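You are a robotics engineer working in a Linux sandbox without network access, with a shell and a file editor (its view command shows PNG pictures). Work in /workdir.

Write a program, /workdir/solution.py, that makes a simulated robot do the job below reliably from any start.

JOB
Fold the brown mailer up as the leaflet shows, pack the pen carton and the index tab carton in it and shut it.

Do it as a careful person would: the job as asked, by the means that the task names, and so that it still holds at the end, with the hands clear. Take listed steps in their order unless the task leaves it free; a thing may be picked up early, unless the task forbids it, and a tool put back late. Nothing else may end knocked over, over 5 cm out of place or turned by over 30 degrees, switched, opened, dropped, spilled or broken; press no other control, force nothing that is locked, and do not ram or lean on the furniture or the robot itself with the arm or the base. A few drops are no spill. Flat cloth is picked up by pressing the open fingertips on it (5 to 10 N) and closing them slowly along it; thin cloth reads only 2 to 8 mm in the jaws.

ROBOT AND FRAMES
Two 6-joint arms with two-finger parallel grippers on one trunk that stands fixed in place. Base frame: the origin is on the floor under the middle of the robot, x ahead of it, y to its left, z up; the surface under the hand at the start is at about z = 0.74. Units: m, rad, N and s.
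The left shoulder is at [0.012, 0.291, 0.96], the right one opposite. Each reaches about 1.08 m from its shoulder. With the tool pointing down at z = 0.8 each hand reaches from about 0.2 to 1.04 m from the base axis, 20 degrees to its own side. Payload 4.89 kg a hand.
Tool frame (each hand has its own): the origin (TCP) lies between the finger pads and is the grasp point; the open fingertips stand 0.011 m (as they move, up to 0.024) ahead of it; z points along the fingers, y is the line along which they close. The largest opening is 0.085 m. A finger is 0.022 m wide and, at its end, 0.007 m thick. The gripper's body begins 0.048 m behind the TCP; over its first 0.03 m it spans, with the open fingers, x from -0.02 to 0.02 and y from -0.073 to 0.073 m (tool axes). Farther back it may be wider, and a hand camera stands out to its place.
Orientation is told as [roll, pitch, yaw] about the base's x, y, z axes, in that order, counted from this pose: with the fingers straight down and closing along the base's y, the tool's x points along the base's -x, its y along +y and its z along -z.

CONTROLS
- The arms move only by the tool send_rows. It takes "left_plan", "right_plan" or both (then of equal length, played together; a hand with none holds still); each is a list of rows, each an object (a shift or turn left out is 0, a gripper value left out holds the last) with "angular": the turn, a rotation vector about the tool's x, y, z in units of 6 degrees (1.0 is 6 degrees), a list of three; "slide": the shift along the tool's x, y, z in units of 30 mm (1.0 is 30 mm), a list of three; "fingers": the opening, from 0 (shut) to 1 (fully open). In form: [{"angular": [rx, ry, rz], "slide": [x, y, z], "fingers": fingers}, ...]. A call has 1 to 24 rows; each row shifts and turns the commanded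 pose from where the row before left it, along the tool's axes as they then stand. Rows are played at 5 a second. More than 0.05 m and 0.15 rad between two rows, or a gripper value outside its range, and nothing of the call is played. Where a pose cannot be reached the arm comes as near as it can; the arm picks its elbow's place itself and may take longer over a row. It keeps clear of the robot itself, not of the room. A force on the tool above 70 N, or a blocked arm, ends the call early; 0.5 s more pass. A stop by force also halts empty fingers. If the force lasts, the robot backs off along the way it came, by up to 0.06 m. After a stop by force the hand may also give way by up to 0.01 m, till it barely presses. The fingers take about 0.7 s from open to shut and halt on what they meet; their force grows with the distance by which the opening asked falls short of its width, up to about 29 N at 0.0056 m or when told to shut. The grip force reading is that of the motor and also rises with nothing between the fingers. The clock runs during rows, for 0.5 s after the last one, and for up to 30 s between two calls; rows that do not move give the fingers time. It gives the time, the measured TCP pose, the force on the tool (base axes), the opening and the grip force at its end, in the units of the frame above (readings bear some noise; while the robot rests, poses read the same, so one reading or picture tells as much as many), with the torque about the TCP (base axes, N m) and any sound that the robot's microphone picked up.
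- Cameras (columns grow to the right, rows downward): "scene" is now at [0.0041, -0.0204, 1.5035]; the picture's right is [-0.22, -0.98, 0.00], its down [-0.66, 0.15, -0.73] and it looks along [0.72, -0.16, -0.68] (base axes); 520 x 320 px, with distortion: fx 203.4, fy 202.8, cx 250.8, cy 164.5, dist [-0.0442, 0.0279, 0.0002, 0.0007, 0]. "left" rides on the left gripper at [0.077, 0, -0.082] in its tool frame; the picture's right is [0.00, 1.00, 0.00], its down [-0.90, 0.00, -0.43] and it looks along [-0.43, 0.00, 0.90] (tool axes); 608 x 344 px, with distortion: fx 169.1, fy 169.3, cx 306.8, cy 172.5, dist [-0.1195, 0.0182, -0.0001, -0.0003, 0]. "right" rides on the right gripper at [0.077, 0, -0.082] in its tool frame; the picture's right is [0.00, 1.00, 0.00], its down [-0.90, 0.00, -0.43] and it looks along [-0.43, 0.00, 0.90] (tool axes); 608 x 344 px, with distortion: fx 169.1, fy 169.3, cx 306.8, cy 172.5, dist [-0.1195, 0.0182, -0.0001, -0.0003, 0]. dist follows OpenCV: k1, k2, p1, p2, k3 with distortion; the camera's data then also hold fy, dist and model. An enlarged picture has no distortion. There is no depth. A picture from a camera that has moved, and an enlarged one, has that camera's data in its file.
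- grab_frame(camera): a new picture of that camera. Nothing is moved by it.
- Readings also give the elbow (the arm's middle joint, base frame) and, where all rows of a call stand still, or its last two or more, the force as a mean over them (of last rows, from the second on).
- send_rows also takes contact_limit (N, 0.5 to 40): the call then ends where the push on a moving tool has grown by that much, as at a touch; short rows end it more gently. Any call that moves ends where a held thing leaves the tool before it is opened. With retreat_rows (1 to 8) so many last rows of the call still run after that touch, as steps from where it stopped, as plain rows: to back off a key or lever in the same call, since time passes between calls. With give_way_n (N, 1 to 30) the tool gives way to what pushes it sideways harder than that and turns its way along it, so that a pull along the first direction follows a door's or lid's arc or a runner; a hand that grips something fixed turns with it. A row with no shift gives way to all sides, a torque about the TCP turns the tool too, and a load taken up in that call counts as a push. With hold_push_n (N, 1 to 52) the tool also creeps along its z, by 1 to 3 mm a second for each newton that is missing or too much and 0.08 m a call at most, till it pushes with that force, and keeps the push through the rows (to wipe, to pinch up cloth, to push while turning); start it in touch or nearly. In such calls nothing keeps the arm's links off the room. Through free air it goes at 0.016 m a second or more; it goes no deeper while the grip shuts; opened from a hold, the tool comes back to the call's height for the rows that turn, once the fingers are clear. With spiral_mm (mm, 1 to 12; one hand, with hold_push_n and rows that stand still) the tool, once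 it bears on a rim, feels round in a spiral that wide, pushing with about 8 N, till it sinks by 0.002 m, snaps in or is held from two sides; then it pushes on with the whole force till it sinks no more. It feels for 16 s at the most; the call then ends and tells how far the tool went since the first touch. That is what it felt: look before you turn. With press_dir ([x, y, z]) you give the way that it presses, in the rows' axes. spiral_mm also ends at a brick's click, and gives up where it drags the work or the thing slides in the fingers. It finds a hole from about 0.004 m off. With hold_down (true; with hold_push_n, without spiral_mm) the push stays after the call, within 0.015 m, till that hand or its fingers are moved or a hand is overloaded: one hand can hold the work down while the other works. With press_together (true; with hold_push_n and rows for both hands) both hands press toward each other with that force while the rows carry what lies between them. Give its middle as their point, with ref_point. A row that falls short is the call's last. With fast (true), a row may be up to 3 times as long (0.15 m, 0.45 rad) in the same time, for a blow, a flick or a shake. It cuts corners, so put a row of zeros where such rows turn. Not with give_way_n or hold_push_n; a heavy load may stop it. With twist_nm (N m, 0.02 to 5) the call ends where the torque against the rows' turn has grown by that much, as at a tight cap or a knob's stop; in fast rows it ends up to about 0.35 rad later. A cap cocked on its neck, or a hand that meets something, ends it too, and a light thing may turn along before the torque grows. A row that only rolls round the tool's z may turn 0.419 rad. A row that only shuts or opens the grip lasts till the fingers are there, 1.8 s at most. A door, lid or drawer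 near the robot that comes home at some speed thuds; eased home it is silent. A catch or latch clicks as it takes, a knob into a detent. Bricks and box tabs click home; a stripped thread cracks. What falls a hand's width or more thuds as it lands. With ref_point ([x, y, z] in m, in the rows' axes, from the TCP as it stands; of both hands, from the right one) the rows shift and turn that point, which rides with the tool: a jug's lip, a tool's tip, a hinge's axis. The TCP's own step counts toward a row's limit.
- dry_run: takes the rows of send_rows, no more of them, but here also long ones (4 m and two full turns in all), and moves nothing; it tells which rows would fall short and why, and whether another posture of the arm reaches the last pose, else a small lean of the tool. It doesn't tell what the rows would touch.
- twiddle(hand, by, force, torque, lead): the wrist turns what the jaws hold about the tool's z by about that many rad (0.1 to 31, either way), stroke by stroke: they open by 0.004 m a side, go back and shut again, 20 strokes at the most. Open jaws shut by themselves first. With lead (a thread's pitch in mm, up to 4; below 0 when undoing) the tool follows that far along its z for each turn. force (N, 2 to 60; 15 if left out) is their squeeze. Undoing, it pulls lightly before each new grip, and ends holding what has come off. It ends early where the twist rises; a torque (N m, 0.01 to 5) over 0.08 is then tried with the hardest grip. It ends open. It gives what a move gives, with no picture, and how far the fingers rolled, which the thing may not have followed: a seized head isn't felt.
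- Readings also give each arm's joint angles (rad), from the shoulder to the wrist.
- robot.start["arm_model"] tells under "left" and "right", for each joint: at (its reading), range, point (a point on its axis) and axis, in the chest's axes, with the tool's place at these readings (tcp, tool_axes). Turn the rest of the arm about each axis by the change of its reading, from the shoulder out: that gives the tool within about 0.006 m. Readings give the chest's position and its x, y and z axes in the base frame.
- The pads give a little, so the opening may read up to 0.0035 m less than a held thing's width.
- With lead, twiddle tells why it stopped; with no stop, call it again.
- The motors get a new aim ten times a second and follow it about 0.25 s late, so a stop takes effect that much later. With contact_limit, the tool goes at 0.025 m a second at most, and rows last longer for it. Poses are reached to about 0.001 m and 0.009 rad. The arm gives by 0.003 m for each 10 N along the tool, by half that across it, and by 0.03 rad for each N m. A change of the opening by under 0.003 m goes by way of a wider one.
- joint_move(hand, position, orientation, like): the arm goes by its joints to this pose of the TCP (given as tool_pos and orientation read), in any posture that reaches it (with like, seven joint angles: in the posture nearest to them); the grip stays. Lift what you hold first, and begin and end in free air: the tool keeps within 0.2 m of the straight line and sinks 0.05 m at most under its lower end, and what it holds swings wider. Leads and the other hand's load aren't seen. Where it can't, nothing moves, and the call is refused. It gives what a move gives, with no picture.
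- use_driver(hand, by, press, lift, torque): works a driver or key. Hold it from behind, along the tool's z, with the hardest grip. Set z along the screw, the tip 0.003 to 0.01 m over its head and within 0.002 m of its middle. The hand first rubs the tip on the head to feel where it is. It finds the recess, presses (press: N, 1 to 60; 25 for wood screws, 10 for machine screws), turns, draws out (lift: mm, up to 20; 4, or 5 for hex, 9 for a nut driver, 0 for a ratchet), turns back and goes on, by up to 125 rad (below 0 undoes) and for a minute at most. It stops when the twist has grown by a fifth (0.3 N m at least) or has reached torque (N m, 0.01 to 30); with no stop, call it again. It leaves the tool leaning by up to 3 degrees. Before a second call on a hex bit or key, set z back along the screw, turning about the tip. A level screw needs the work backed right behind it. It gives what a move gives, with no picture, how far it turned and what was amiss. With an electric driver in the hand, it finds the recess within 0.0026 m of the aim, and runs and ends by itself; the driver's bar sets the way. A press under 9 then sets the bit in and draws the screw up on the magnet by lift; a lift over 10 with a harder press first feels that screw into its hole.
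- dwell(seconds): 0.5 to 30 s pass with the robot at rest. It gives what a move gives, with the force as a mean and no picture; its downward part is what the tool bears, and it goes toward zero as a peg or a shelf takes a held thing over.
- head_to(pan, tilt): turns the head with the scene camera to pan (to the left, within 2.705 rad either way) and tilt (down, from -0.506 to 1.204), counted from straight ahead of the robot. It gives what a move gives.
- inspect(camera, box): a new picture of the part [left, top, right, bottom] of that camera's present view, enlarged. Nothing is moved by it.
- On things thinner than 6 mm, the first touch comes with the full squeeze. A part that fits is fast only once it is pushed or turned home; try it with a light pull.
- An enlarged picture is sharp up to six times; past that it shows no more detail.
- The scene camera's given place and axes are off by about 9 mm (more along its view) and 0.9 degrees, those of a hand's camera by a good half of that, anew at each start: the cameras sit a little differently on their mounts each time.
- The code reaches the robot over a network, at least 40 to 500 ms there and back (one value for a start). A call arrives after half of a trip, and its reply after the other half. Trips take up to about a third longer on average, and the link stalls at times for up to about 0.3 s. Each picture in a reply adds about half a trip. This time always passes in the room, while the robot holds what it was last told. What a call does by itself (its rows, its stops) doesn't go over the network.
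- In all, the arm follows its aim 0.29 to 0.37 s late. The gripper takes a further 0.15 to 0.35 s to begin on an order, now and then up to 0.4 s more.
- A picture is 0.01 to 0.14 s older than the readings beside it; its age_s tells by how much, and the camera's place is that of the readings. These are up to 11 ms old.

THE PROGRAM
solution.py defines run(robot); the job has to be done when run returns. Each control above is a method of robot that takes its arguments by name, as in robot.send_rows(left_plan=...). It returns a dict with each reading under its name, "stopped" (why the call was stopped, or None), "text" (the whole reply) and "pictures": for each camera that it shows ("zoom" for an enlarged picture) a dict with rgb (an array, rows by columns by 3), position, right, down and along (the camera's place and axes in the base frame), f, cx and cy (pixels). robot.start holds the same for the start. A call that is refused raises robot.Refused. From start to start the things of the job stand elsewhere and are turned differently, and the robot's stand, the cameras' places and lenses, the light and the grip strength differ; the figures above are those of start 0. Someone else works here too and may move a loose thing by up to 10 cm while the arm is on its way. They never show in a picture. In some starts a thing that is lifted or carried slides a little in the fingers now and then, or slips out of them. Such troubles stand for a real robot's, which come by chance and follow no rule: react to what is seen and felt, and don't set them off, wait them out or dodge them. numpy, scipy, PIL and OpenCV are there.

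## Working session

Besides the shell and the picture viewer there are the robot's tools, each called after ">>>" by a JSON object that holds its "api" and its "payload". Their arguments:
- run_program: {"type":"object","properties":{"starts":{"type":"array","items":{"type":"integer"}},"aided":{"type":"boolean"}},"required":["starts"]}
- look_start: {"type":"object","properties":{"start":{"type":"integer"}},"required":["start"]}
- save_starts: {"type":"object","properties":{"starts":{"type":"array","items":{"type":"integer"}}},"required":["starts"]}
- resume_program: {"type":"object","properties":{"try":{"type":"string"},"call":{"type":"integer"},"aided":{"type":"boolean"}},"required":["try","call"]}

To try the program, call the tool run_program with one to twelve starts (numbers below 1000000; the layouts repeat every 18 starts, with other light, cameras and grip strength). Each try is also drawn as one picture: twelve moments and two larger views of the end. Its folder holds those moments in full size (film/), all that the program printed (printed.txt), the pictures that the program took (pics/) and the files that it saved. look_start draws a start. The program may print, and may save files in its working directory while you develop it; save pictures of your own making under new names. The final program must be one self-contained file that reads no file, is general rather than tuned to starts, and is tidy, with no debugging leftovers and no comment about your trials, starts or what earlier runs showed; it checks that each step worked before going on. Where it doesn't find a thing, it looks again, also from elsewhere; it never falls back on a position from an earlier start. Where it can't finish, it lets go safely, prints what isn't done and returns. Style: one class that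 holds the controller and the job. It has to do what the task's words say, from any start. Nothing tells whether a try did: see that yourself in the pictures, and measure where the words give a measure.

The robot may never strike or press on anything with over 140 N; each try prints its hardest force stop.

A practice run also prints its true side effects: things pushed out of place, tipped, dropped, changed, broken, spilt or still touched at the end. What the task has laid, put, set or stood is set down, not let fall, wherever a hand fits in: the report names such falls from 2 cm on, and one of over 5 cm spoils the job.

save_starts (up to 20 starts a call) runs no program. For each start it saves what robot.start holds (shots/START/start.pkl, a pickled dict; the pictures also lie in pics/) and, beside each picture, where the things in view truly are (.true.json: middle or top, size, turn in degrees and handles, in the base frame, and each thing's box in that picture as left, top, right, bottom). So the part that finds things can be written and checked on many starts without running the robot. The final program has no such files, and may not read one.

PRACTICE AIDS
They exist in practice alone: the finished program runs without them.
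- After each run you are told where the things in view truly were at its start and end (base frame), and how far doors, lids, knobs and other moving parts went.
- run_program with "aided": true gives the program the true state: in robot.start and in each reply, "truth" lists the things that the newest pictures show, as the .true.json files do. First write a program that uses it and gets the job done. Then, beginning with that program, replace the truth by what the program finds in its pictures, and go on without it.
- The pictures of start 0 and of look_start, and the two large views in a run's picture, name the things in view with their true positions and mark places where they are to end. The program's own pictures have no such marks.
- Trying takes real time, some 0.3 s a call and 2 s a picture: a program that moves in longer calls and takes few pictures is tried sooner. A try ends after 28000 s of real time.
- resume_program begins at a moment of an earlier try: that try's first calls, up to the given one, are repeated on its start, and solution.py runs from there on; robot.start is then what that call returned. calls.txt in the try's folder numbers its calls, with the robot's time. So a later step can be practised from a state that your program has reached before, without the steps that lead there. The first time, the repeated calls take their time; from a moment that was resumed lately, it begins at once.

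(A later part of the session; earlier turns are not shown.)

>>> {"api": "run_program", "payload": {"starts": [35,36,37,38,39,40,41,42,43,45,46,47]}}

```text
start 35: the program ran to its end; ended at 576 s after 350 calls; force stops 0; side effects: none; picture: runs/058_start35/film.png
truly, at the start (base frame, m): brown mailer middle [0.716, -0.26, 0.741], turned -92.0 degrees; pen carton middle [0.834, 0.023, 0.749], turned -108.0 degrees; brown mailer inside top [0.72, -0.26, 0.743], turned -92.0 degrees; index tab carton middle [0.974, 0.016, 0.749], turned -161.0 degrees; figure six block middle [0.73, 0.182, 0.765], turned -93.0 degrees; brown mailer right front ear middle [0.63, -0.371, 0.741], turned to -0.0 degrees (shut 90.0, open 0.0); brown mailer right outer wall middle [0.713, -0.384, 0.741], turned to -0.0 degrees (shut 90.0, open 0.0); brown mailer right wall top middle [0.712, -0.417, 0.741], turned to 0.0 degrees (shut 90.0, open 0.0); brown mailer right inner wall middle [0.711, -0.451, 0.741], turned to 0.0 degrees (shut 90.0, open 0.0); figure two block middle [0.72, 0.272, 0.765], turned -84.0 degrees; brown mailer front wall middle [0.632, -0.257, 0.741], turned to -0.0 degrees (shut 90.0, open 0.0); figure three block middle [0.84, 0.157, 0.765], turned -85.0 degrees; brown mailer right back ear middle [0.796, -0.376, 0.741], turned to 0.0 degrees (shut 90.0, open 0.0); brown mailer left inner wall middle [0.721, -0.069, 0.741], turned to 0.0 degrees (shut 90.0, open 0.0); brown mailer back wall middle [0.801, -0.262, 0.741], turned to -0.0 degrees (shut 90.0, open 0.0); brown mailer left wall top middle [0.72, -0.102, 0.741], turned to 0.0 degrees (shut 90.0, open 0.0)
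truly, at the end (base frame, m): brown mailer middle [0.694, -0.198, 0.741], turned -90.0 degrees; brown mailer right wall top middle [0.693, -0.288, 0.803], turned to 76.2 degrees (shut 90.0, open 0.0); brown mailer left wall top middle [0.694, -0.108, 0.803], turned to 80.0 degrees (shut 90.0, open 0.0); brown mailer right outer wall middle [0.693, -0.292, 0.772], turned to 89.7 degrees (shut 90.0, open 0.0); brown mailer left outer wall middle [0.694, -0.105, 0.772], turned to 89.6 degrees (shut 90.0, open 0.0); brown mailer right inner wall middle [0.693, -0.285, 0.774], turned to 103.0 degrees (shut 90.0, open 0.0); brown mailer right front ear middle [0.659, -0.288, 0.773], turned to 89.5 degrees (shut 90.0, open 0.0); brown mailer left inner wall middle [0.694, -0.112, 0.774], turned to 99.2 degrees (shut 90.0, open 0.0); brown mailer left front ear middle [0.66, -0.108, 0.773], turned to 89.4 degrees (shut 90.0, open 0.0); brown mailer left lid wing middle [0.695, -0.117, 0.778], turned to 92.2 degrees (shut 90.0, open 0.0); figure six block middle [0.73, 0.182, 0.765], turned -93.0 degrees; brown mailer lid middle [0.694, -0.198, 0.8], turned to 91.2 degrees (shut 90.0, open 0.0); figure three block middle [0.84, 0.157, 0.765], turned -85.0 degrees; brown mailer back wall middle [0.747, -0.199, 0.772], turned to 91.3 degrees (shut 90.0, open 0.0); brown mailer tuck flap middle [0.642, -0.198, 0.771], turned to 88.2 degrees (shut 90.0, open 0.0); brown mailer front wall middle [0.636, -0.198, 0.771], turned to 83.1 degrees (shut 90.0, open 0.0)
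truly, parts that move: brown mailer right front ear turns from 90 (shut) to 0 (open) degrees: -0 at the start, -0 to 153.6 on the way, 89.5 at the end; brown mailer right outer wall turns from 90 (shut) to 0 (open) degrees: -0 at the start, -0 to 90.3 on the way, 89.7 at the end; brown mailer right wall top turns from 90 (shut) to 0 (open) degrees: 0 at the start, 0 to 79.9 on the way, 76.2 at the end; brown mailer right inner wall turns from 90 (shut) to 0 (open) degrees: 0 at the start, 0 to 111.5 on the way, 103 at the end; brown mailer front wall turns from 90 (shut) to 0 (open) degrees: -0 at the start, -0.5 to 103 on the way, 83.1 at the end; brown mailer right back ear turns from 90 (shut) to 0 (open) degrees: 0 at the start, -27.9 to 156.7 on the way, 89.5 at the end; brown mailer left inner wall turns from 90 (shut) to 0 (open) degrees: 0 at the start, 0 to 109.6 on the way, 99.2 at the end; brown mailer back wall turns from 90 (shut) to 0 (open) degrees: -0 at the start, -0.2 to 147 on the way, 91.3 at the end

start 36: the program ran to its end; ended at 746 s after 414 calls; force stops 0; side effects: none; picture: runs/058_start36/film.png
truly, at the start (base frame, m): brown mailer middle [0.826, -0.365, 0.741], turned 74.0 degrees; pen carton middle [0.766, 0.045, 0.749], turned -124.0 degrees; brown mailer inside top [0.823, -0.364, 0.743], turned 74.0 degrees; index tab carton middle [0.954, -0.038, 0.749], turned -12.0 degrees; brown mailer tuck flap middle [0.59, -0.296, 0.741], turned to -0.0 degrees (shut 90.0, open 0.0); brown mailer left lid wing middle [0.636, -0.418, 0.741], turned to 0.0 degrees (shut 90.0, open 0.0); brown mailer lid middle [0.666, -0.318, 0.741], turned to -0.0 degrees (shut 90.0, open 0.0); brown mailer left back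 ear middle [0.715, -0.451, 0.741], turned to 0.0 degrees (shut 90.0, open 0.0); brown mailer right lid wing middle [0.695, -0.218, 0.741], turned to 0.0 degrees (shut 90.0, open 0.0); brown mailer back wall middle [0.745, -0.341, 0.741], turned to -0.0 degrees (shut 90.0, open 0.0); figure six block middle [0.73, 0.182, 0.765], turned -93.0 degrees; figure two block middle [0.72, 0.272, 0.765], turned -84.0 degrees; brown mailer right back ear middle [0.779, -0.233, 0.741], turned to 0.0 degrees (shut 90.0, open 0.0); brown mailer left outer wall middle [0.791, -0.484, 0.741], turned to -0.0 degrees (shut 90.0, open 0.0); figure three block middle [0.84, 0.157, 0.765], turned -85.0 degrees; brown mailer left wall top middle [0.782, -0.517, 0.741], turned to 0.0 degrees (shut 90.0, open 0.0)
truly, at the end (base frame, m): brown mailer right wall top middle [0.697, -0.283, 0.803], turned to 78.8 degrees (shut 90.0, open 0.0); brown mailer left wall top middle [0.702, -0.103, 0.803], turned to 78.7 degrees (shut 90.0, open 0.0); brown mailer right outer wall middle [0.697, -0.286, 0.772], turned to 89.6 degrees (shut 90.0, open 0.0); brown mailer left outer wall middle [0.702, -0.099, 0.772], turned to 89.6 degrees (shut 90.0, open 0.0); brown mailer right inner wall middle [0.697, -0.279, 0.774], turned to 100.4 degrees (shut 90.0, open 0.0); brown mailer left inner wall middle [0.702, -0.106, 0.774], turned to 100.5 degrees (shut 90.0, open 0.0); brown mailer right front ear middle [0.663, -0.282, 0.773], turned to 89.4 degrees (shut 90.0, open 0.0); brown mailer left lid wing middle [0.702, -0.111, 0.778], turned to 91.7 degrees (shut 90.0, open 0.0); brown mailer left front ear middle [0.668, -0.102, 0.773], turned to 89.5 degrees (shut 90.0, open 0.0); figure six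 block middle [0.73, 0.182, 0.765], turned -93.0 degrees; figure three block middle [0.84, 0.157, 0.765], turned -85.0 degrees; brown mailer lid middle [0.7, -0.193, 0.8], turned to 91.2 degrees (shut 90.0, open 0.0); brown mailer back wall middle [0.753, -0.194, 0.772], turned to 91.2 degrees (shut 90.0, open 0.0); brown mailer tuck flap middle [0.648, -0.191, 0.771], turned to 88.2 degrees (shut 90.0, open 0.0); brown mailer front wall middle [0.642, -0.191, 0.771], turned to 82.8 degrees (shut 90.0, open 0.0); figure two block middle [0.72, 0.272, 0.765], turned -84.0 degrees
truly, parts that move: brown mailer tuck flap turns from 90 (shut) to 0 (open) degrees: -0 at the start, -0 to 107.3 on the way, 88.2 at the end; brown mailer left lid wing turns from 90 (shut) to 0 (open) degrees: 0 at the start, 0 to 172 on the way, 91.7 at the end; brown mailer lid turns from 90 (shut) to 0 (open) degrees: -0 at the start, -2.2 to 91.3 on the way, 91.2 at the end; brown mailer left back ear turns from 90 (shut) to 0 (open) degrees: 0 at the start, -30.1 to 167.8 on the way, 89.5 at the end; brown mailer right lid wing turns from 90 (shut) to 0 (open) degrees: 0 at the start, -0.7 to 172 on the way, 89.8 at the end; brown mailer back wall turns from 90 (shut) to 0 (open) degrees: -0 at the start, -0 to 147.5 on the way, 91.2 at the end; brown mailer right back ear turns from 90 (shut) to 0 (open) degrees: 0 at the start, -30.1 to 158.2 on the way, 89.5 at the end; brown mailer left outer wall turns from 90 (shut) to 0 (open) degrees: -0 at the start, -0.2 to 90.1 on the way, 89.6 at the end

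start 37: the program ran to its end; ended at 620 s after 389 calls; force stops 0; side effects: none; picture: runs/058_start37/film.png
truly, at the start (base frame, m): brown mailer middle [0.798, -0.484, 0.741], turned -21.0 degrees; pen carton middle [0.942, -0.133, 0.749], turned -63.0 degrees; brown mailer inside top [0.799, -0.48, 0.743], turned -21.0 degrees; index tab carton middle [0.656, -0.248, 0.749], turned 139.0 degrees; figure six block middle [0.68, 0.082, 0.765], turned -93.0 degrees; figure two block middle [0.67, 0.172, 0.765], turned -84.0 degrees; brown mailer left front ear middle [0.662, -0.52, 0.741], turned to -0.0 degrees (shut 90.0, open 0.0); figure three block middle [0.79, 0.057, 0.765], turned -85.0 degrees; brown mailer left inner wall middle [0.62, -0.415, 0.741], turned to 0.0 degrees (shut 90.0, open 0.0); brown mailer left wall top middle [0.651, -0.427, 0.741], turned to 0.0 degrees (shut 90.0, open 0.0); brown mailer left outer wall middle [0.683, -0.439, 0.741], turned to -0.0 degrees (shut 90.0, open 0.0); word block middle [0.67, 0.282, 0.765], turned -92.0 degrees; brown mailer front wall middle [0.767, -0.563, 0.741], turned to 0.0 degrees (shut 90.0, open 0.0); grooved post middle [0.9, 0.049, 0.798], turned -180.0 degrees; grooved post middle [0.9, 0.101, 0.798], turned -180.0 degrees; brown mailer left back ear middle [0.722, -0.365, 0.741], turned to 0.0 degrees (shut 90.0, open 0.0)
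truly, at the end (base frame, m): brown mailer middle [0.648, -0.239, 0.741], turned -92.0 degrees; brown mailer right wall top middle [0.645, -0.329, 0.803], turned to 80.3 degrees (shut 90.0, open 0.0); brown mailer left wall top middle [0.65, -0.149, 0.803], turned to 79.2 degrees (shut 90.0, open 0.0); figure six block middle [0.68, 0.082, 0.765], turned -93.0 degrees; brown mailer right outer wall middle [0.645, -0.333, 0.772], turned to 89.6 degrees (shut 90.0, open 0.0); brown mailer left outer wall middle [0.65, -0.146, 0.772], turned to 89.6 degrees (shut 90.0, open 0.0); brown mailer right inner wall middle [0.645, -0.326, 0.774], turned to 99.0 degrees (shut 90.0, open 0.0); brown mailer left inner wall middle [0.65, -0.153, 0.774], turned to 100.0 degrees (shut 90.0, open 0.0); brown mailer right front ear middle [0.611, -0.328, 0.773], turned to 89.8 degrees (shut 90.0, open 0.0); brown mailer left lid wing middle [0.651, -0.157, 0.778], turned to 89.8 degrees (shut 90.0, open 0.0); brown mailer left front ear middle [0.616, -0.148, 0.773], turned to 89.5 degrees (shut 90.0, open 0.0); figure three block middle [0.79, 0.057, 0.765], turned -85.0 degrees; figure two block middle [0.67, 0.172, 0.765], turned -84.0 degrees; brown mailer lid middle [0.648, -0.239, 0.8], turned to 91.3 degrees (shut 90.0, open 0.0); brown mailer back wall middle [0.701, -0.241, 0.772], turned to 91.3 degrees (shut 90.0, open 0.0); brown mailer tuck flap middle [0.596, -0.238, 0.771], turned to 88.1 degrees (shut 90.0, open 0.0)
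truly, parts that move: brown mailer left front ear turns from 90 (shut) to 0 (open) degrees: -0 at the start, -0 to 156.1 on the way, 89.5 at the end; brown mailer left inner wall turns from 90 (shut) to 0 (open) degrees: 0 at the start, 0 to 110 on the way, 100 at the end; brown mailer left wall top turns from 90 (shut) to 0 (open) degrees: 0 at the start, 0 to 90.1 on the way, 79.2 at the end; brown mailer left outer wall turns from 90 (shut) to 0 (open) degrees: -0 at the start, -0 to 90.3 on the way, 89.6 at the end; brown mailer front wall turns from 90 (shut) to 0 (open) degrees: 0 at the start, -0.4 to 103.5 on the way, 82.8 at the end; brown mailer left back ear turns from 90 (shut) to 0 (open) degrees: 0 at the start, -27.9 to 161.4 on the way, 89.5 at the end; brown mailer lid turns from 90 (shut) to 0 (open) degrees: -0 at the start, -2.1 to 91.3 on the way, 91.3 at the end; brown mailer back wall turns from 90 (shut) to 0 (open) degrees: -0 at the start, -0.2 to 147 on the way, 91.3 at the end

start 38: the program ran to its end; ended at 50 s after 26 calls; force stops 1, the hardest at 70 N; side effects: none; picture: runs/058_start38/film.png
truly, at the start (base frame, m): brown mailer middle [0.828, -0.207, 0.741], turned 178.0 degrees; pen carton middle [0.671, 0.025, 0.749], turned 74.0 degrees; brown mailer inside top [0.828, -0.211, 0.743], turned 178.0 degrees; index tab carton middle [0.845, 0.051, 0.749], turned -134.0 degrees; figure six block middle [0.68, 0.182, 0.765], turned -93.0 degrees; figure two block middle [0.67, 0.272, 0.765], turned -84.0 degrees; brown mailer right lid wing middle [0.719, -0.372, 0.741], turned to 0.0 degrees (shut 90.0, open 0.0); figure three block middle [0.79, 0.157, 0.765], turned -85.0 degrees; brown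 mailer right back ear middle [0.712, -0.287, 0.741], turned to 0.0 degrees (shut 90.0, open 0.0); brown mailer right inner wall middle [0.637, -0.202, 0.741], turned to 0.0 degrees (shut 90.0, open 0.0); brown mailer right wall top middle [0.67, -0.203, 0.741], turned to 0.0 degrees (shut 90.0, open 0.0); brown mailer right outer wall middle [0.704, -0.204, 0.741], turned to -0.0 degrees (shut 90.0, open 0.0); brown mailer lid middle [0.823, -0.375, 0.741], turned to -0.0 degrees (shut 90.0, open 0.0); grooved post middle [0.9, 0.149, 0.798], turned -180.0 degrees; brown mailer tuck flap middle [0.821, -0.454, 0.741], turned to -0.0 degrees (shut 90.0, open 0.0); word block middle [0.67, 0.382, 0.765], turned -92.0 degrees
truly, at the end (base frame, m): brown mailer middle [0.828, -0.294, 0.742], turned -140.0 degrees; pen carton middle [0.671, 0.025, 0.749], turned 74.0 degrees; brown mailer inside top [0.831, -0.297, 0.743], turned -140.0 degrees; index tab carton middle [0.845, 0.051, 0.749], turned -134.0 degrees; brown mailer right inner wall middle [0.682, -0.416, 0.742], turned to 0.0 degrees (shut 90.0, open 0.0); brown mailer right wall top middle [0.707, -0.395, 0.742], turned to -0.0 degrees (shut 90.0, open 0.0); brown mailer right front ear middle [0.688, -0.303, 0.742], turned to 0.0 degrees (shut 90.0, open 0.0); brown mailer right outer wall middle [0.733, -0.373, 0.742], turned to -0.0 degrees (shut 90.0, open 0.0); brown mailer right back ear middle [0.795, -0.43, 0.742], turned to 0.0 degrees (shut 90.0, open 0.0); brown mailer front wall middle [0.774, -0.229, 0.742], turned to 0.1 degrees (shut 90.0, open 0.0); brown mailer right lid wing middle [0.856, -0.489, 0.742], turned to 0.0 degrees (shut 90.0, open 0.0); brown mailer back wall middle [0.883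, -0.359, 0.742], turned to -0.0 degrees (shut 90.0, open 0.0); brown mailer lid middle [0.936, -0.422, 0.742], turned to 0.0 degrees (shut 90.0, open 0.0); brown mailer left front ear middle [0.862, -0.157, 0.742], turned to 0.0 degrees (shut 90.0, open 0.0); brown mailer left outer wall middle [0.923, -0.214, 0.742], turned to 0.0 degrees (shut 90.0, open 0.0); brown mailer left back ear middle [0.969, -0.284, 0.742], turned to 0.0 degrees (shut 90.0, open 0.0)
truly, parts that move: brown mailer right lid wing turns from 90 (shut) to 0 (open) degrees: 0 at the start, 0 to 0 on the way, 0 at the end; brown mailer right back ear turns from 90 (shut) to 0 (open) degrees: 0 at the start, 0 to 0 on the way, 0 at the end; brown mailer right inner wall turns from 90 (shut) to 0 (open) degrees: 0 at the start, 0 to 0 on the way, 0 at the end; brown mailer right wall top turns from 90 (shut) to 0 (open) degrees: 0 at the start, 0 to 0 on the way, -0 at the end; brown mailer right outer wall turns from 90 (shut) to 0 (open) degrees: -0 at the start, -0 to -0 on the way, -0 at the end; brown mailer lid turns from 90 (shut) to 0 (open) degrees: -0 at the start, -0 to -0 on the way, 0 at the end; brown mailer tuck flap turns from 90 (shut) to 0 (open) degrees: -0 at the start, -0 to -0 on the way, -0 at the end; brown mailer back wall turns from 90 (shut) to 0 (open) degrees: -0 at the start, -0 to -0 on the way, -0 at the end
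Stopped: stopped in row 21 (right hand): the force on the tool passed its limit at 70 N (the readings are from after the stop); the commanded pose is now the measured one. Not done: bringing the mailer to the table's edge, folding the back wall, folding the front wall, folding the side walls, packing the cartons, folding the lid's flaps, shutting the lid.

start 39: the program ran to its end; ended at 700 s after 383 calls; force stops 0; side effects: none; picture: runs/058_start39/film.png
truly, at the start (base frame, m): brown mailer middle [0.783, -0.368, 0.741], turned -124.0 degrees; pen carton middle [0.744, -0.121, 0.749], turned 89.0 degrees; brown mailer inside top [0.786, -0.37, 0.743], turned -124.0 degrees; index tab carton middle [0.963, -0.04, 0.749], turned 151.0 degrees; figure six block middle [0.73, 0.182, 0.765], turned -93.0 degrees; figure three block middle [0.84, 0.157, 0.765], turned -85.0 degrees; brown mailer right front ear middle [0.65, -0.416, 0.741], turned to -0.0 degrees (shut 90.0, open 0.0); brown mailer right inner wall middle [0.676, -0.526, 0.741], turned to 0.0 degrees (shut 90.0, open 0.0); figure two block middle [0.72, 0.272, 0.765], turned -84.0 degrees; brown mailer right wall top middle [0.694, -0.499, 0.741], turned to 0.0 degrees (shut 90.0, open 0.0); brown mailer right outer wall middle [0.713, -0.471, 0.741], turned to -0.0 degrees (shut 90.0, open 0.0); grooved post middle [0.95, 0.149, 0.798], turned -180.0 degrees; brown mailer front wall middle [0.713, -0.321, 0.741], turned to 0.0 degrees (shut 90.0, open 0.0); brown mailer right back ear middle [0.788, -0.509, 0.741], turned to 0.0 degrees (shut 90.0, open 0.0); grooved post middle [0.95, 0.201, 0.798], turned -180.0 degrees; brown mailer left front ear middle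 [0.778, -0.227, 0.741], turned to -0.0 degrees (shut 90.0, open 0.0)
truly, at the end (base frame, m): brown mailer middle [0.694, -0.193, 0.741], turned -92.0 degrees; brown mailer left wall top middle [0.697, -0.102, 0.803], turned to 79.6 degrees (shut 90.0, open 0.0); brown mailer right wall top middle [0.691, -0.283, 0.803], turned to 77.8 degrees (shut 90.0, open 0.0); brown mailer left outer wall middle [0.697, -0.099, 0.772], turned to 89.6 degrees (shut 90.0, open 0.0); brown mailer right outer wall middle [0.691, -0.286, 0.772], turned to 89.6 degrees (shut 90.0, open 0.0); brown mailer left inner wall middle [0.697, -0.106, 0.774], turned to 99.6 degrees (shut 90.0, open 0.0); brown mailer right inner wall middle [0.692, -0.279, 0.774], turned to 101.3 degrees (shut 90.0, open 0.0); brown mailer left front ear middle [0.665, -0.102, 0.772], turned to 89.5 degrees (shut 90.0, open 0.0); brown mailer left lid wing middle [0.701, -0.112, 0.778], turned to 92.0 degrees (shut 90.0, open 0.0); figure six block middle [0.73, 0.182, 0.765], turned -93.0 degrees; figure three block middle [0.84, 0.157, 0.765], turned -85.0 degrees; brown mailer lid middle [0.698, -0.193, 0.8], turned to 95.0 degrees (shut 90.0, open 0.0); brown mailer tuck flap middle [0.645, -0.191, 0.771], turned to 84.0 degrees (shut 90.0, open 0.0); brown mailer front wall middle [0.639, -0.191, 0.772], turned to 87.1 degrees (shut 90.0, open 0.0); brown mailer back wall middle [0.749, -0.194, 0.772], turned to 87.4 degrees (shut 90.0, open 0.0); figure two block middle [0.72, 0.272, 0.765], turned -84.0 degrees
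truly, parts that move: brown mailer right front ear turns from 90 (shut) to 0 (open) degrees: -0 at the start, -0 to 154.6 on the way, 89.5 at the end; brown mailer right inner wall turns from 90 (shut) to 0 (open) degrees: 0 at the start, 0 to 110.6 on the way, 101.3 at the end; brown mailer right wall top turns from 90 (shut) to 0 (open) degrees: 0 at the start, 0 to 80.8 on the way, 77.8 at the end; brown mailer right outer wall turns from 90 (shut) to 0 (open) degrees: -0 at the start, -0 to 90.3 on the way, 89.6 at the end; brown mailer front wall turns from 90 (shut) to 0 (open) degrees: 0 at the start, -0.3 to 103.8 on the way, 87.1 at the end; brown mailer right back ear turns from 90 (shut) to 0 (open) degrees: 0 at the start, -27.9 to 160 on the way, 89.5 at the end; brown mailer left front ear turns from 90 (shut) to 0 (open) degrees: -0 at the start, -0 to 150.1 on the way, 89.5 at the end; brown mailer back wall turns from 90 (shut) to 0 (open) degrees: -0 at the start, -0.1 to 146.7 on the way, 87.4 at the end

start 40: the program ran to its end; ended at 774 s after 374 calls; force stops 0; side effects: none; picture: runs/058_start40/film.png
truly, at the start (base frame, m): brown mailer middle [0.796, -0.406, 0.741], turned -74.0 degrees; pen carton middle [0.823, -0.06, 0.749], turned -136.0 degrees; brown mailer inside top [0.8, -0.405, 0.743], turned -74.0 degrees; index tab carton middle [0.941, -0.034, 0.749], turned -101.0 degrees; brown mailer front wall middle [0.715, -0.429, 0.741], turned to -0.0 degrees (shut 90.0, open 0.0); brown mailer right front ear middle [0.748, -0.538, 0.741], turned to -0.0 degrees (shut 90.0, open 0.0); figure six block middle [0.78, 0.082, 0.765], turned -93.0 degrees; brown mailer left front ear middle [0.685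, -0.319, 0.741], turned to -0.0 degrees (shut 90.0, open 0.0); figure two block middle [0.77, 0.172, 0.765], turned -84.0 degrees; brown mailer right outer wall middle [0.83, -0.525, 0.741], turned to -0.0 degrees (shut 90.0, open 0.0); brown mailer right wall top middle [0.84, -0.557, 0.741], turned to 0.0 degrees (shut 90.0, open 0.0); brown mailer right inner wall middle [0.849, -0.589, 0.741], turned to 0.0 degrees (shut 90.0, open 0.0); brown mailer left outer wall middle [0.763, -0.286, 0.741], turned to -0.0 degrees (shut 90.0, open 0.0); word block middle [0.77, 0.282, 0.765], turned -92.0 degrees; brown mailer right back ear middle [0.907, -0.492, 0.741], turned to 0.0 degrees (shut 90.0, open 0.0); brown mailer left wall top middle [0.753, -0.254, 0.741], turned to 0.0 degrees (shut 90.0, open 0.0)
truly, at the end (base frame, m): brown mailer middle [0.744, -0.137, 0.741], turned -91.0 degrees; figure six block middle [0.78, 0.082, 0.765], turned -93.0 degrees; brown mailer left wall top middle [0.746, -0.047, 0.803], turned to 78.6 degrees (shut 90.0, open 0.0); brown mailer right wall top middle [0.743, -0.227, 0.803], turned to 79.9 degrees (shut 90.0, open 0.0); figure two block middle [0.77, 0.172, 0.765], turned -84.0 degrees; brown mailer left outer wall middle [0.746, -0.044, 0.772], turned to 89.6 degrees (shut 90.0, open 0.0); brown mailer right outer wall middle [0.742, -0.231, 0.772], turned to 89.6 degrees (shut 90.0, open 0.0); brown mailer left inner wall middle [0.746, -0.051, 0.774], turned to 100.6 degrees (shut 90.0, open 0.0); brown mailer left front ear middle [0.712, -0.046, 0.773], turned to 89.5 degrees (shut 90.0, open 0.0); brown mailer left lid wing middle [0.747, -0.056, 0.778], turned to 92.7 degrees (shut 90.0, open 0.0); brown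 mailer right inner wall middle [0.743, -0.224, 0.774], turned to 99.3 degrees (shut 90.0, open 0.0); brown mailer right front ear middle [0.709, -0.227, 0.773], turned to 89.7 degrees (shut 90.0, open 0.0); figure three block middle [0.89, 0.057, 0.765], turned -85.0 degrees; brown mailer lid middle [0.745, -0.137, 0.8], turned to 91.3 degrees (shut 90.0, open 0.0); word block middle [0.77, 0.282, 0.765], turned -92.0 degrees; brown mailer tuck flap middle [0.693, -0.136, 0.771], turned to 88.1 degrees (shut 90.0, open 0.0)
truly, parts that move: brown mailer front wall turns from 90 (shut) to 0 (open) degrees: -0 at the start, -0.5 to 103.2 on the way, 82.8 at the end; brown mailer right front ear turns from 90 (shut) to 0 (open) degrees: -0 at the start, -0 to 152.9 on the way, 89.7 at the end; brown mailer left front ear turns from 90 (shut) to 0 (open) degrees: -0 at the start, -0 to 155.7 on the way, 89.5 at the end; brown mailer right outer wall turns from 90 (shut) to 0 (open) degrees: -0 at the start, -0 to 90.2 on the way, 89.6 at the end; brown mailer right wall top turns from 90 (shut) to 0 (open) degrees: 0 at the start, -0.1 to 88.7 on the way, 79.9 at the end; brown mailer right inner wall turns from 90 (shut) to 0 (open) degrees: 0 at the start, 0 to 109.9 on the way, 99.3 at the end; brown mailer left outer wall turns from 90 (shut) to 0 (open) degrees: -0 at the start, -0.6 to 90.4 on the way, 89.6 at the end; brown mailer right back ear turns from 90 (shut) to 0 (open) degrees: 0 at the start, -27.9 to 159.9 on the way, 89.5 at the end

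start 41: the program ran to its end; ended at 723 s after 412 calls; force stops 0; side effects: none; picture: runs/058_start41/film.png
truly, at the start (base frame, m): brown mailer middle [0.814, -0.382, 0.741], turned -82.0 degrees; pen carton middle [0.851, -0.066, 0.749], turned 43.0 degrees; brown mailer inside top [0.818, -0.382, 0.743], turned -82.0 degrees; index tab carton middle [1.039, -0.155, 0.749], turned -86.0 degrees; figure six block middle [0.78, 0.082, 0.765], turned -93.0 degrees; figure two block middle [0.77, 0.172, 0.765], turned -84.0 degrees; figure three block middle [0.89, 0.057, 0.765], turned -85.0 degrees; word block middle [0.77, 0.282, 0.765], turned -92.0 degrees; brown mailer front wall middle [0.73, -0.394, 0.741], turned to 0.0 degrees (shut 90.0, open 0.0); brown mailer right front ear middle [0.747, -0.506, 0.741], turned to -0.0 degrees (shut 90.0, open 0.0); brown mailer left inner wall middle [0.787, -0.193, 0.741], turned to 0.0 degrees (shut 90.0, open 0.0); brown mailer left front ear middle [0.715, -0.281, 0.741], turned to -0.0 degrees (shut 90.0, open 0.0); grooved post middle [1.0, 0.049, 0.798], turned -180.0 degrees; grooved post middle [1.0, 0.101, 0.798], turned -180.0 degrees; brown mailer left wall top middle [0.792, -0.226, 0.741], turned to 0.0 degrees (shut 90.0, open 0.0); figure eight block middle [0.765, 0.392, 0.765], turned -95.0 degrees
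truly, at the end (base frame, m): brown mailer middle [0.746, -0.141, 0.741], turned -91.0 degrees; figure six block middle [0.78, 0.082, 0.765], turned -93.0 degrees; brown mailer right wall top middle [0.744, -0.231, 0.803], turned to 83.7 degrees (shut 90.0, open 0.0); brown mailer left wall top middle [0.748, -0.051, 0.803], turned to 80.4 degrees (shut 90.0, open 0.0); figure two block middle [0.77, 0.172, 0.765], turned -84.0 degrees; brown mailer right outer wall middle [0.744, -0.235, 0.772], turned to 89.6 degrees (shut 90.0, open 0.0); brown mailer left outer wall middle [0.748, -0.048, 0.772], turned to 89.6 degrees (shut 90.0, open 0.0); brown mailer right inner wall middle [0.744, -0.227, 0.773], turned to 95.6 degrees (shut 90.0, open 0.0); brown mailer left inner wall middle [0.748, -0.055, 0.774], turned to 98.9 degrees (shut 90.0, open 0.0); brown mailer left lid wing middle [0.749, -0.059, 0.778], turned to 91.1 degrees (shut 90.0, open 0.0); brown mailer left front ear middle [0.716, -0.05, 0.772], turned to 89.5 degrees (shut 90.0, open 0.0); figure three block middle [0.89, 0.057, 0.765], turned -85.0 degrees; brown mailer lid middle [0.746, -0.141, 0.8], turned to 91.2 degrees (shut 90.0, open 0.0); word block middle [0.77, 0.282, 0.765], turned -92.0 degrees; brown mailer back wall middle [0.799, -0.142, 0.772], turned to 91.2 degrees (shut 90.0, open 0.0); brown mailer tuck flap middle [0.695, -0.14, 0.771], turned to 88.3 degrees (shut 90.0, open 0.0)
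truly, parts that move: brown mailer front wall turns from 90 (shut) to 0 (open) degrees: 0 at the start, -0.2 to 103.7 on the way, 87.2 at the end; brown mailer right front ear turns from 90 (shut) to 0 (open) degrees: -0 at the start, -0 to 151.6 on the way, 89.5 at the end; brown mailer left inner wall turns from 90 (shut) to 0 (open) degrees: 0 at the start, 0 to 110 on the way, 98.9 at the end; brown mailer left front ear turns from 90 (shut) to 0 (open) degrees: -0 at the start, -0 to 156.9 on the way, 89.5 at the end; brown mailer left wall top turns from 90 (shut) to 0 (open) degrees: 0 at the start, 0 to 90.8 on the way, 80.4 at the end; brown mailer back wall turns from 90 (shut) to 0 (open) degrees: -0 at the start, -0.4 to 146.9 on the way, 91.2 at the end; brown mailer left outer wall turns from 90 (shut) to 0 (open) degrees: -0 at the start, -0 to 90.5 on the way, 89.6 at the end; brown mailer left back ear turns from 90 (shut) to 0 (open) degrees: 0 at the start, -27.9 to 163.8 on the way, 90.8 at the end

start 42: the program ran to its end; ended at 610 s after 356 calls; force stops 0; side effects: none; picture: runs/058_start42/film.png
truly, at the start (base frame, m): brown mailer middle [0.731, -0.361, 0.741], turned -108.0 degrees; pen carton middle [0.706, 0.004, 0.749], turned 69.0 degrees; brown mailer inside top [0.735, -0.362, 0.743], turned -108.0 degrees; index tab carton middle [0.96, -0.091, 0.749], turned 155.0 degrees; figure six block middle [0.68, 0.182, 0.765], turned -93.0 degrees; figure three block middle [0.79, 0.157, 0.765], turned -85.0 degrees; figure two block middle [0.67, 0.272, 0.765], turned -84.0 degrees; brown mailer right front ear middle [0.617, -0.443, 0.741], turned to -0.0 degrees (shut 90.0, open 0.0); grooved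 post middle [0.9, 0.149, 0.798], turned -180.0 degrees; grooved post middle [0.9, 0.201, 0.798], turned -180.0 degrees; brown mailer front wall middle [0.651, -0.334, 0.741], turned to 0.0 degrees (shut 90.0, open 0.0); post holder middle [0.9, 0.175, 0.755], turned -90.0 degrees; brown mailer right outer wall middle [0.692, -0.478, 0.741], turned to -0.0 degrees (shut 90.0, open 0.0); word block middle [0.67, 0.382, 0.765], turned -92.0 degrees; brown mailer right wall top middle [0.682, -0.511, 0.741], turned to 0.0 degrees (shut 90.0, open 0.0); brown mailer right inner wall middle [0.672, -0.542, 0.741], turned to 0.0 degrees (shut 90.0, open 0.0)
truly, at the end (base frame, m): brown mailer middle [0.644, -0.24, 0.741], turned -92.0 degrees; brown mailer right wall top middle [0.641, -0.33, 0.803], turned to 78.3 degrees (shut 90.0, open 0.0); brown mailer left wall top middle [0.647, -0.15, 0.803], turned to 78.9 degrees (shut 90.0, open 0.0); brown mailer right outer wall middle [0.641, -0.334, 0.772], turned to 89.6 degrees (shut 90.0, open 0.0); brown mailer left outer wall middle [0.647, -0.147, 0.772], turned to 89.6 degrees (shut 90.0, open 0.0); brown mailer right inner wall middle [0.641, -0.327, 0.774], turned to 100.9 degrees (shut 90.0, open 0.0); brown mailer right front ear middle [0.607, -0.329, 0.773], turned to 89.6 degrees (shut 90.0, open 0.0); brown mailer left inner wall middle [0.646, -0.154, 0.774], turned to 100.3 degrees (shut 90.0, open 0.0); brown mailer left front ear middle [0.612, -0.149, 0.773], turned to 89.7 degrees (shut 90.0, open 0.0); brown mailer left lid wing middle [0.651, -0.158, 0.778], turned to 89.9 degrees (shut 90.0, open 0.0); brown mailer lid middle [0.648, -0.24, 0.8], turned to 94.7 degrees (shut 90.0, open 0.0);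 figure six block middle [0.68, 0.182, 0.765], turned -93.0 degrees; brown mailer back wall middle [0.699, -0.242, 0.772], turned to 87.9 degrees (shut 90.0, open 0.0); brown mailer tuck flap middle [0.594, -0.239, 0.771], turned to 84.3 degrees (shut 90.0, open 0.0); brown mailer front wall middle [0.586, -0.239, 0.771], turned to 82.6 degrees (shut 90.0, open 0.0); figure three block middle [0.79, 0.157, 0.765], turned -85.0 degrees
truly, parts that move: brown mailer right front ear turns from 90 (shut) to 0 (open) degrees: -0 at the start, -0 to 154.7 on the way, 89.6 at the end; brown mailer front wall turns from 90 (shut) to 0 (open) degrees: 0 at the start, -0.4 to 103.7 on the way, 82.6 at the end; brown mailer right outer wall turns from 90 (shut) to 0 (open) degrees: -0 at the start, -0 to 90.3 on the way, 89.6 at the end; brown mailer right wall top turns from 90 (shut) to 0 (open) degrees: 0 at the start, 0 to 81.5 on the way, 78.3 at the end; brown mailer right inner wall turns from 90 (shut) to 0 (open) degrees: 0 at the start, 0 to 116.7 on the way, 100.9 at the end; brown mailer back wall turns from 90 (shut) to 0 (open) degrees: -0 at the start, -0 to 147 on the way, 87.9 at the end; brown mailer left back ear turns from 90 (shut) to 0 (open) degrees: 0 at the start, -27.9 to 162.9 on the way, 89.5 at the end; brown mailer lid turns from 90 (shut) to 0 (open) degrees: -0 at the start, -2.9 to 94.7 on the way, 94.7 at the end

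start 43: the program ran to its end; ended at 730 s after 415 calls; force stops 0; side effects: none; picture: runs/058_start43/film.png
truly, at the start (base frame, m): brown mailer middle [0.734, -0.425, 0.741], turned -121.0 degrees; pen carton middle [0.722, -0.1, 0.749], turned 128.0 degrees; brown mailer inside top [0.738, -0.427, 0.743], turned -121.0 degrees; index tab carton middle [0.894, -0.056, 0.749], turned 4.0 degrees; brown mailer right front ear middle [0.605, -0.48, 0.741], turned to -0.0 degrees (shut 90.0, open 0.0); brown mailer right wall top middle [0.653, -0.561, 0.741], turned to 0.0 degrees (shut 90.0, open 0.0); brown mailer right outer wall middle [0.671, -0.532, 0.741], turned to -0.0 degrees (shut 90.0, open 0.0); brown mailer right inner wall middle [0.636, -0.589, 0.741], turned to 0.0 degrees (shut 90.0, open 0.0); brown mailer front wall middle [0.662, -0.382, 0.741], turned to 0.0 degrees (shut 90.0, open 0.0); figure six block middle [0.68, 0.182, 0.765], turned -93.0 degrees; brown mailer right back ear middle [0.747, -0.566, 0.741], turned to 0.0 degrees (shut 90.0, open 0.0); figure three block middle [0.79, 0.157, 0.765], turned -85.0 degrees; brown mailer back wall middle [0.807, -0.469, 0.741], turned to -0.0 degrees (shut 90.0, open 0.0); brown mailer left front ear middle [0.722, -0.285, 0.741], turned to -0.0 degrees (shut 90.0, open 0.0); figure two block middle [0.67, 0.272, 0.765], turned -84.0 degrees; brown mailer right lid wing middle [0.824, -0.601, 0.741], turned to 0.0 degrees (shut 90.0, open 0.0)
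truly, at the end (base frame, m): brown mailer right wall top middle [0.639, -0.332, 0.803], turned to 80.1 degrees (shut 90.0, open 0.0); brown mailer left wall top middle [0.652, -0.152, 0.803], turned to 80.3 degrees (shut 90.0, open 0.0); brown mailer right outer wall middle [0.639, -0.336, 0.772], turned to 89.6 degrees (shut 90.0, open 0.0); brown mailer left outer wall middle [0.652, -0.149, 0.772], turned to 89.6 degrees (shut 90.0, open 0.0); brown mailer right inner wall middle [0.64, -0.329, 0.774], turned to 99.1 degrees (shut 90.0, open 0.0); brown mailer left front ear middle [0.618, -0.15, 0.773], turned to 89.7 degrees (shut 90.0, open 0.0); brown mailer left inner wall middle [0.651, -0.156, 0.774], turned to 99.0 degrees (shut 90.0, open 0.0); brown mailer left lid wing middle [0.652, -0.161, 0.778], turned to 91.4 degrees (shut 90.0, open 0.0); brown mailer right front ear middle [0.605, -0.33, 0.773], turned to 89.4 degrees (shut 90.0, open 0.0); brown mailer lid middle [0.646, -0.242, 0.8], turned to 91.2 degrees (shut 90.0, open 0.0); figure six block middle [0.68, 0.182, 0.765], turned -93.0 degrees; brown mailer back wall middle [0.699, -0.246, 0.772], turned to 91.3 degrees (shut 90.0, open 0.0); brown mailer tuck flap middle [0.594, -0.239, 0.771], turned to 88.2 degrees (shut 90.0, open 0.0); brown mailer front wall middle [0.588, -0.238, 0.771], turned to 82.9 degrees (shut 90.0, open 0.0); figure three block middle [0.79, 0.157, 0.765], turned -85.0 degrees; grooved post middle [0.9, 0.149, 0.798], turned -180.0 degrees
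truly, parts that move: brown mailer right front ear turns from 90 (shut) to 0 (open) degrees: -0 at the start, -0 to 154.9 on the way, 89.4 at the end; brown mailer right wall top turns from 90 (shut) to 0 (open) degrees: 0 at the start, 0 to 91.5 on the way, 80.1 at the end; brown mailer right outer wall turns from 90 (shut) to 0 (open) degrees: -0 at the start, -0 to 90.4 on the way, 89.6 at the end; brown mailer right inner wall turns from 90 (shut) to 0 (open) degrees: 0 at the start, 0 to 109.3 on the way, 99.1 at the end; brown mailer front wall turns from 90 (shut) to 0 (open) degrees: 0 at the start, -0.4 to 102.9 on the way, 82.9 at the end; brown mailer right back ear turns from 90 (shut) to 0 (open) degrees: 0 at the start, -27.9 to 158.8 on the way, 89.5 at the end; brown mailer back wall turns from 90 (shut) to 0 (open) degrees: -0 at the start, -0 to 146.7 on the way, 91.3 at the end; brown mailer left front ear turns from 90 (shut) to 0 (open) degrees: -0 at the start, -0 to 158.5 on the way, 89.7 at the end

start 45: the program ran to its end; ended at 604 s after 368 calls; force stops 0; side effects: none; picture: runs/058_start45/film.png
truly, at the start (base frame, m): brown mailer middle [0.771, -0.453, 0.741], turned -67.0 degrees; pen carton middle [0.667, -0.097, 0.749], turned 83.0 degrees; brown mailer inside top [0.775, -0.452, 0.743], turned -67.0 degrees; index tab carton middle [0.771, -0.098, 0.749], turned 117.0 degrees; figure six block middle [0.68, 0.082, 0.765], turned -93.0 degrees; brown mailer front wall middle [0.694, -0.486, 0.741], turned to 0.0 degrees (shut 90.0, open 0.0); figure two block middle [0.67, 0.172, 0.765], turned -84.0 degrees; brown mailer left front ear middle [0.65, -0.382, 0.741], turned to -0.0 degrees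 (shut 90.0, open 0.0); brown mailer right front ear middle [0.74, -0.591, 0.741], turned to -0.0 degrees (shut 90.0, open 0.0); figure three block middle [0.79, 0.057, 0.765], turned -85.0 degrees; brown mailer left outer wall middle [0.722, -0.339, 0.741], turned to -0.0 degrees (shut 90.0, open 0.0); brown mailer left wall top middle [0.709, -0.308, 0.741], turned to 0.0 degrees (shut 90.0, open 0.0); brown mailer right outer wall middle [0.82, -0.567, 0.741], turned to -0.0 degrees (shut 90.0, open 0.0); word block middle [0.67, 0.282, 0.765], turned -92.0 degrees; brown mailer left inner wall middle [0.696, -0.278, 0.741], turned to 0.0 degrees (shut 90.0, open 0.0); brown mailer right wall top middle [0.833, -0.598, 0.741], turned to 0.0 degrees (shut 90.0, open 0.0)
truly, at the end (base frame, m): brown mailer right wall top middle [0.645, -0.331, 0.803], turned to 80.4 degrees (shut 90.0, open 0.0); brown mailer left wall top middle [0.65, -0.15, 0.803], turned to 79.1 degrees (shut 90.0, open 0.0); figure six block middle [0.68, 0.082, 0.765], turned -93.0 degrees; brown mailer right outer wall middle [0.645, -0.334, 0.772], turned to 89.6 degrees (shut 90.0, open 0.0); brown mailer left outer wall middle [0.65, -0.147, 0.772], turned to 89.6 degrees (shut 90.0, open 0.0); brown mailer right inner wall middle [0.645, -0.327, 0.774], turned to 98.8 degrees (shut 90.0, open 0.0); brown mailer left inner wall middle [0.65, -0.154, 0.774], turned to 100.1 degrees (shut 90.0, open 0.0); brown mailer left front ear middle [0.618, -0.15, 0.772], turned to 89.5 degrees (shut 90.0, open 0.0); brown mailer left lid wing middle [0.65, -0.159, 0.778], turned to 92.0 degrees (shut 90.0, open 0.0); figure three block middle [0.79, 0.057, 0.765], turned -85.0 degrees; brown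 mailer lid middle [0.648, -0.241, 0.8], turned to 91.2 degrees (shut 90.0, open 0.0); figure two block middle [0.67, 0.172, 0.765], turned -84.0 degrees; brown mailer back wall middle [0.701, -0.242, 0.772], turned to 91.3 degrees (shut 90.0, open 0.0); brown mailer tuck flap middle [0.596, -0.239, 0.771], turned to 88.3 degrees (shut 90.0, open 0.0); brown mailer front wall middle [0.592, -0.239, 0.772], turned to 87.6 degrees (shut 90.0, open 0.0); grooved post middle [0.9, 0.049, 0.798], turned -180.0 degrees
truly, parts that move: brown mailer front wall turns from 90 (shut) to 0 (open) degrees: 0 at the start, -0.5 to 104.1 on the way, 87.6 at the end; brown mailer left front ear turns from 90 (shut) to 0 (open) degrees: -0 at the start, -0 to 151.7 on the way, 89.5 at the end; brown mailer right front ear turns from 90 (shut) to 0 (open) degrees: -0 at the start, -0 to 154.8 on the way, 89.5 at the end; brown mailer left outer wall turns from 90 (shut) to 0 (open) degrees: -0 at the start, -0 to 90.5 on the way, 89.6 at the end; brown mailer left wall top turns from 90 (shut) to 0 (open) degrees: 0 at the start, 0 to 89.8 on the way, 79.1 at the end; brown mailer right outer wall turns from 90 (shut) to 0 (open) degrees: -0 at the start, -0 to 90.3 on the way, 89.6 at the end; brown mailer left inner wall turns from 90 (shut) to 0 (open) degrees: 0 at the start, 0 to 110 on the way, 100.1 at the end; brown mailer right wall top turns from 90 (shut) to 0 (open) degrees: 0 at the start, 0 to 84.2 on the way, 80.4 at the end

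start 46: the program ran to its end; ended at 694 s after 361 calls; force stops 0; side effects: none; picture: runs/058_start46/film.png
truly, at the start (base frame, m): brown mailer middle [0.781, -0.334, 0.741], turned -85.0 degrees; pen carton middle [0.694, -0.056, 0.749], turned -141.0 degrees; brown mailer inside top [0.785, -0.333, 0.743], turned -85.0 degrees; index tab carton middle [0.869, -0.022, 0.749], turned -90.0 degrees; figure six block middle [0.68, 0.132, 0.765], turned -93.0 degrees; figure two block middle [0.67, 0.222, 0.765], turned -84.0 degrees; figure three block middle [0.79, 0.107, 0.765], turned -85.0 degrees; brown mailer front wall middle [0.697, -0.34, 0.741], turned to 0.0 degrees (shut 90.0, open 0.0); brown mailer right front ear middle [0.707, -0.454, 0.741], turned to -0.0 degrees (shut 90.0, open 0.0); brown mailer left inner wall middle [0.765, -0.143, 0.741], turned to 0.0 degrees (shut 90.0, open 0.0); brown mailer left front ear middle [0.689, -0.227, 0.741], turned to -0.0 degrees (shut 90.0, open 0.0); word block middle [0.67, 0.332, 0.765], turned -92.0 degrees; grooved post middle [0.9, 0.099, 0.798], turned -180.0 degrees; brown mailer left wall top middle [0.768, -0.176, 0.741], turned to 0.0 degrees (shut 90.0, open 0.0); grooved post middle [0.9, 0.151, 0.798], turned -180.0 degrees; brown mailer right outer wall middle [0.79, -0.457, 0.741], turned to -0.0 degrees (shut 90.0, open 0.0)
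truly, at the end (base frame, m): brown mailer middle [0.649, -0.242, 0.741], turned -91.0 degrees; brown mailer left wall top middle [0.651, -0.152, 0.803], turned to 79.0 degrees (shut 90.0, open 0.0); brown mailer right wall top middle [0.647, -0.332, 0.803], turned to 80.5 degrees (shut 90.0, open 0.0); brown mailer left outer wall middle [0.651, -0.149, 0.772], turned to 89.6 degrees (shut 90.0, open 0.0); brown mailer right outer wall middle [0.647, -0.336, 0.772], turned to 89.6 degrees (shut 90.0, open 0.0); brown mailer left inner wall middle [0.651, -0.156, 0.774], turned to 100.2 degrees (shut 90.0, open 0.0); brown mailer left front ear middle [0.617, -0.151, 0.773], turned to 89.4 degrees (shut 90.0, open 0.0); brown mailer left lid wing middle [0.652, -0.161, 0.778], turned to 91.5 degrees (shut 90.0, open 0.0); brown mailer right inner wall middle [0.647, -0.329, 0.774], turned to 98.7 degrees (shut 90.0, open 0.0); brown mailer right front ear middle [0.613, -0.332, 0.773], turned to 89.5 degrees (shut 90.0, open 0.0); figure six block middle [0.68, 0.132, 0.765], turned -93.0 degrees; figure three block middle [0.79, 0.107, 0.765], turned -85.0 degrees; brown mailer lid middle [0.649, -0.242, 0.8], turned to 91.2 degrees (shut 90.0, open 0.0); brown mailer back wall middle [0.702, -0.244, 0.772], turned to 91.3 degrees (shut 90.0, open 0.0); brown mailer tuck flap middle [0.598, -0.241, 0.771], turned to 88.2 degrees (shut 90.0, open 0.0); brown mailer front wall middle [0.591, -0.241, 0.771], turned to 82.9 degrees (shut 90.0, open 0.0)
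truly, parts that move: brown mailer front wall turns from 90 (shut) to 0 (open) degrees: 0 at the start, -0.2 to 103 on the way, 82.9 at the end; brown mailer right front ear turns from 90 (shut) to 0 (open) degrees: -0 at the start, -0 to 152.2 on the way, 89.5 at the end; brown mailer left inner wall turns from 90 (shut) to 0 (open) degrees: 0 at the start, 0 to 110.8 on the way, 100.2 at the end; brown mailer left front ear turns from 90 (shut) to 0 (open) degrees: -0 at the start, -0 to 156.9 on the way, 89.4 at the end; brown mailer left wall top turns from 90 (shut) to 0 (open) degrees: 0 at the start, 0 to 92.4 on the way, 79 at the end; brown mailer right outer wall turns from 90 (shut) to 0 (open) degrees: -0 at the start, -0 to 90.3 on the way, 89.6 at the end; brown mailer back wall turns from 90 (shut) to 0 (open) degrees: -0 at the start, -0.3 to 146.2 on the way, 91.3 at the end; brown mailer right back ear turns from 90 (shut) to 0 (open) degrees: 0 at the start, -27.3 to 159.4 on the way, 89.5 at the end

start 47: the program ran to its end; ended at 241 s after 148 calls; force stops 0; side effects: none; picture: runs/058_start47/film.png
truly, at the start (base frame, m): brown mailer middle [0.783, -0.419, 0.741], turned -51.0 degrees; pen carton middle [0.778, -0.088, 0.749], turned 3.0 degrees; brown mailer inside top [0.786, -0.416, 0.743], turned -51.0 degrees; index tab carton middle [0.933, -0.111, 0.749], turned 23.0 degrees; figure six block middle [0.68, 0.082, 0.765], turned -93.0 degrees; brown mailer left front ear middle [0.647, -0.382, 0.741], turned to -0.0 degrees (shut 90.0, open 0.0); brown mailer front wall middle [0.718, -0.472, 0.741], turned to 0.0 degrees (shut 90.0, open 0.0); figure two block middle [0.67, 0.172, 0.765],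 turned -84.0 degrees; brown mailer left outer wall middle [0.705, -0.322, 0.741], turned to -0.0 degrees (shut 90.0, open 0.0); brown mailer left wall top middle [0.684, -0.296, 0.741], turned to 0.0 degrees (shut 90.0, open 0.0); brown mailer left inner wall middle [0.663, -0.27, 0.741], turned to 0.0 degrees (shut 90.0, open 0.0); figure three block middle [0.79, 0.057, 0.765], turned -85.0 degrees; brown mailer right front ear middle [0.79, -0.559, 0.741], turned to -0.0 degrees (shut 90.0, open 0.0); brown mailer left back ear middle [0.776, -0.278, 0.741], turned to 0.0 degrees (shut 90.0, open 0.0); word block middle [0.67, 0.282, 0.765], turned -92.0 degrees; brown mailer back wall middle [0.849, -0.365, 0.741], turned to -0.0 degrees (shut 90.0, open 0.0)
truly, at the end (base frame, m): brown mailer middle [0.621, -0.372, 0.741], turned -106.0 degrees; pen carton middle [0.778, -0.088, 0.749], turned 3.0 degrees; brown mailer inside top [0.625, -0.373, 0.743], turned -106.0 degrees; index tab carton middle [0.933, -0.111, 0.749], turned 23.0 degrees; brown mailer right wall top middle [0.596, -0.458, 0.803], turned to 78.6 degrees (shut 90.0, open 0.0); brown mailer right front ear middle [0.563, -0.448, 0.774], turned to 89.8 degrees (shut 90.0, open 0.0); brown mailer right inner wall middle [0.597, -0.455, 0.774], turned to 100.6 degrees (shut 90.0, open 0.0); brown mailer right outer wall middle [0.595, -0.462, 0.772], turned to 89.6 degrees (shut 90.0, open 0.0); brown mailer left front ear middle [0.598, -0.246, 0.77], turned to 0.1 degrees (shut 90.0, open 0.0); brown mailer front wall middle [0.566, -0.355, 0.771], turned to 82.2 degrees (shut 90.0, open 0.0); brown mailer right back ear middle [0.627, -0.467, 0.772], turned to 89.5 degrees (shut 90.0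, open 0.0); brown mailer right lid wing middle [0.651, -0.489, 0.855], turned to 0.2 degrees (shut 90.0, open 0.0); brown mailer left lid wing middle [0.71, -0.289, 0.855], turned to 0.1 degrees (shut 90.0, open 0.0); brown mailer left outer wall middle [0.657, -0.253, 0.742], turned to 0.2 degrees (shut 90.0, open 0.0); brown mailer left wall top middle [0.666, -0.221, 0.742], turned to -0.0 degrees (shut 90.0, open 0.0); brown mailer lid middle [0.68, -0.389, 0.855], turned to 0.2 degrees (shut 90.0, open 0.0)
truly, parts that move: brown mailer left front ear turns from 90 (shut) to 0 (open) degrees: -0 at the start, -0 to 0.1 on the way, 0.1 at the end; brown mailer front wall turns from 90 (shut) to 0 (open) degrees: 0 at the start, -0.3 to 103.5 on the way, 82.2 at the end; brown mailer left outer wall turns from 90 (shut) to 0 (open) degrees: -0 at the start, -0 to 0.3 on the way, 0.2 at the end; brown mailer left wall top turns from 90 (shut) to 0 (open) degrees: 0 at the start, 0 to 0 on the way, -0 at the end; brown mailer left inner wall turns from 90 (shut) to 0 (open) degrees: 0 at the start, 0 to 0 on the way, 0 at the end; brown mailer right front ear turns from 90 (shut) to 0 (open) degrees: -0 at the start, -0 to 159 on the way, 89.8 at the end; brown mailer left back ear turns from 90 (shut) to 0 (open) degrees: 0 at the start, -43.5 to 0.1 on the way, -22.5 at the end; brown mailer back wall turns from 90 (shut) to 0 (open) degrees: -0 at the start, -0.2 to 150.6 on the way, 86.1 at the end
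Stopped: the right wall hasn't clicked home. Not done: folding the side walls, packing the cartons, folding the lid's flaps, shutting the lid.
```

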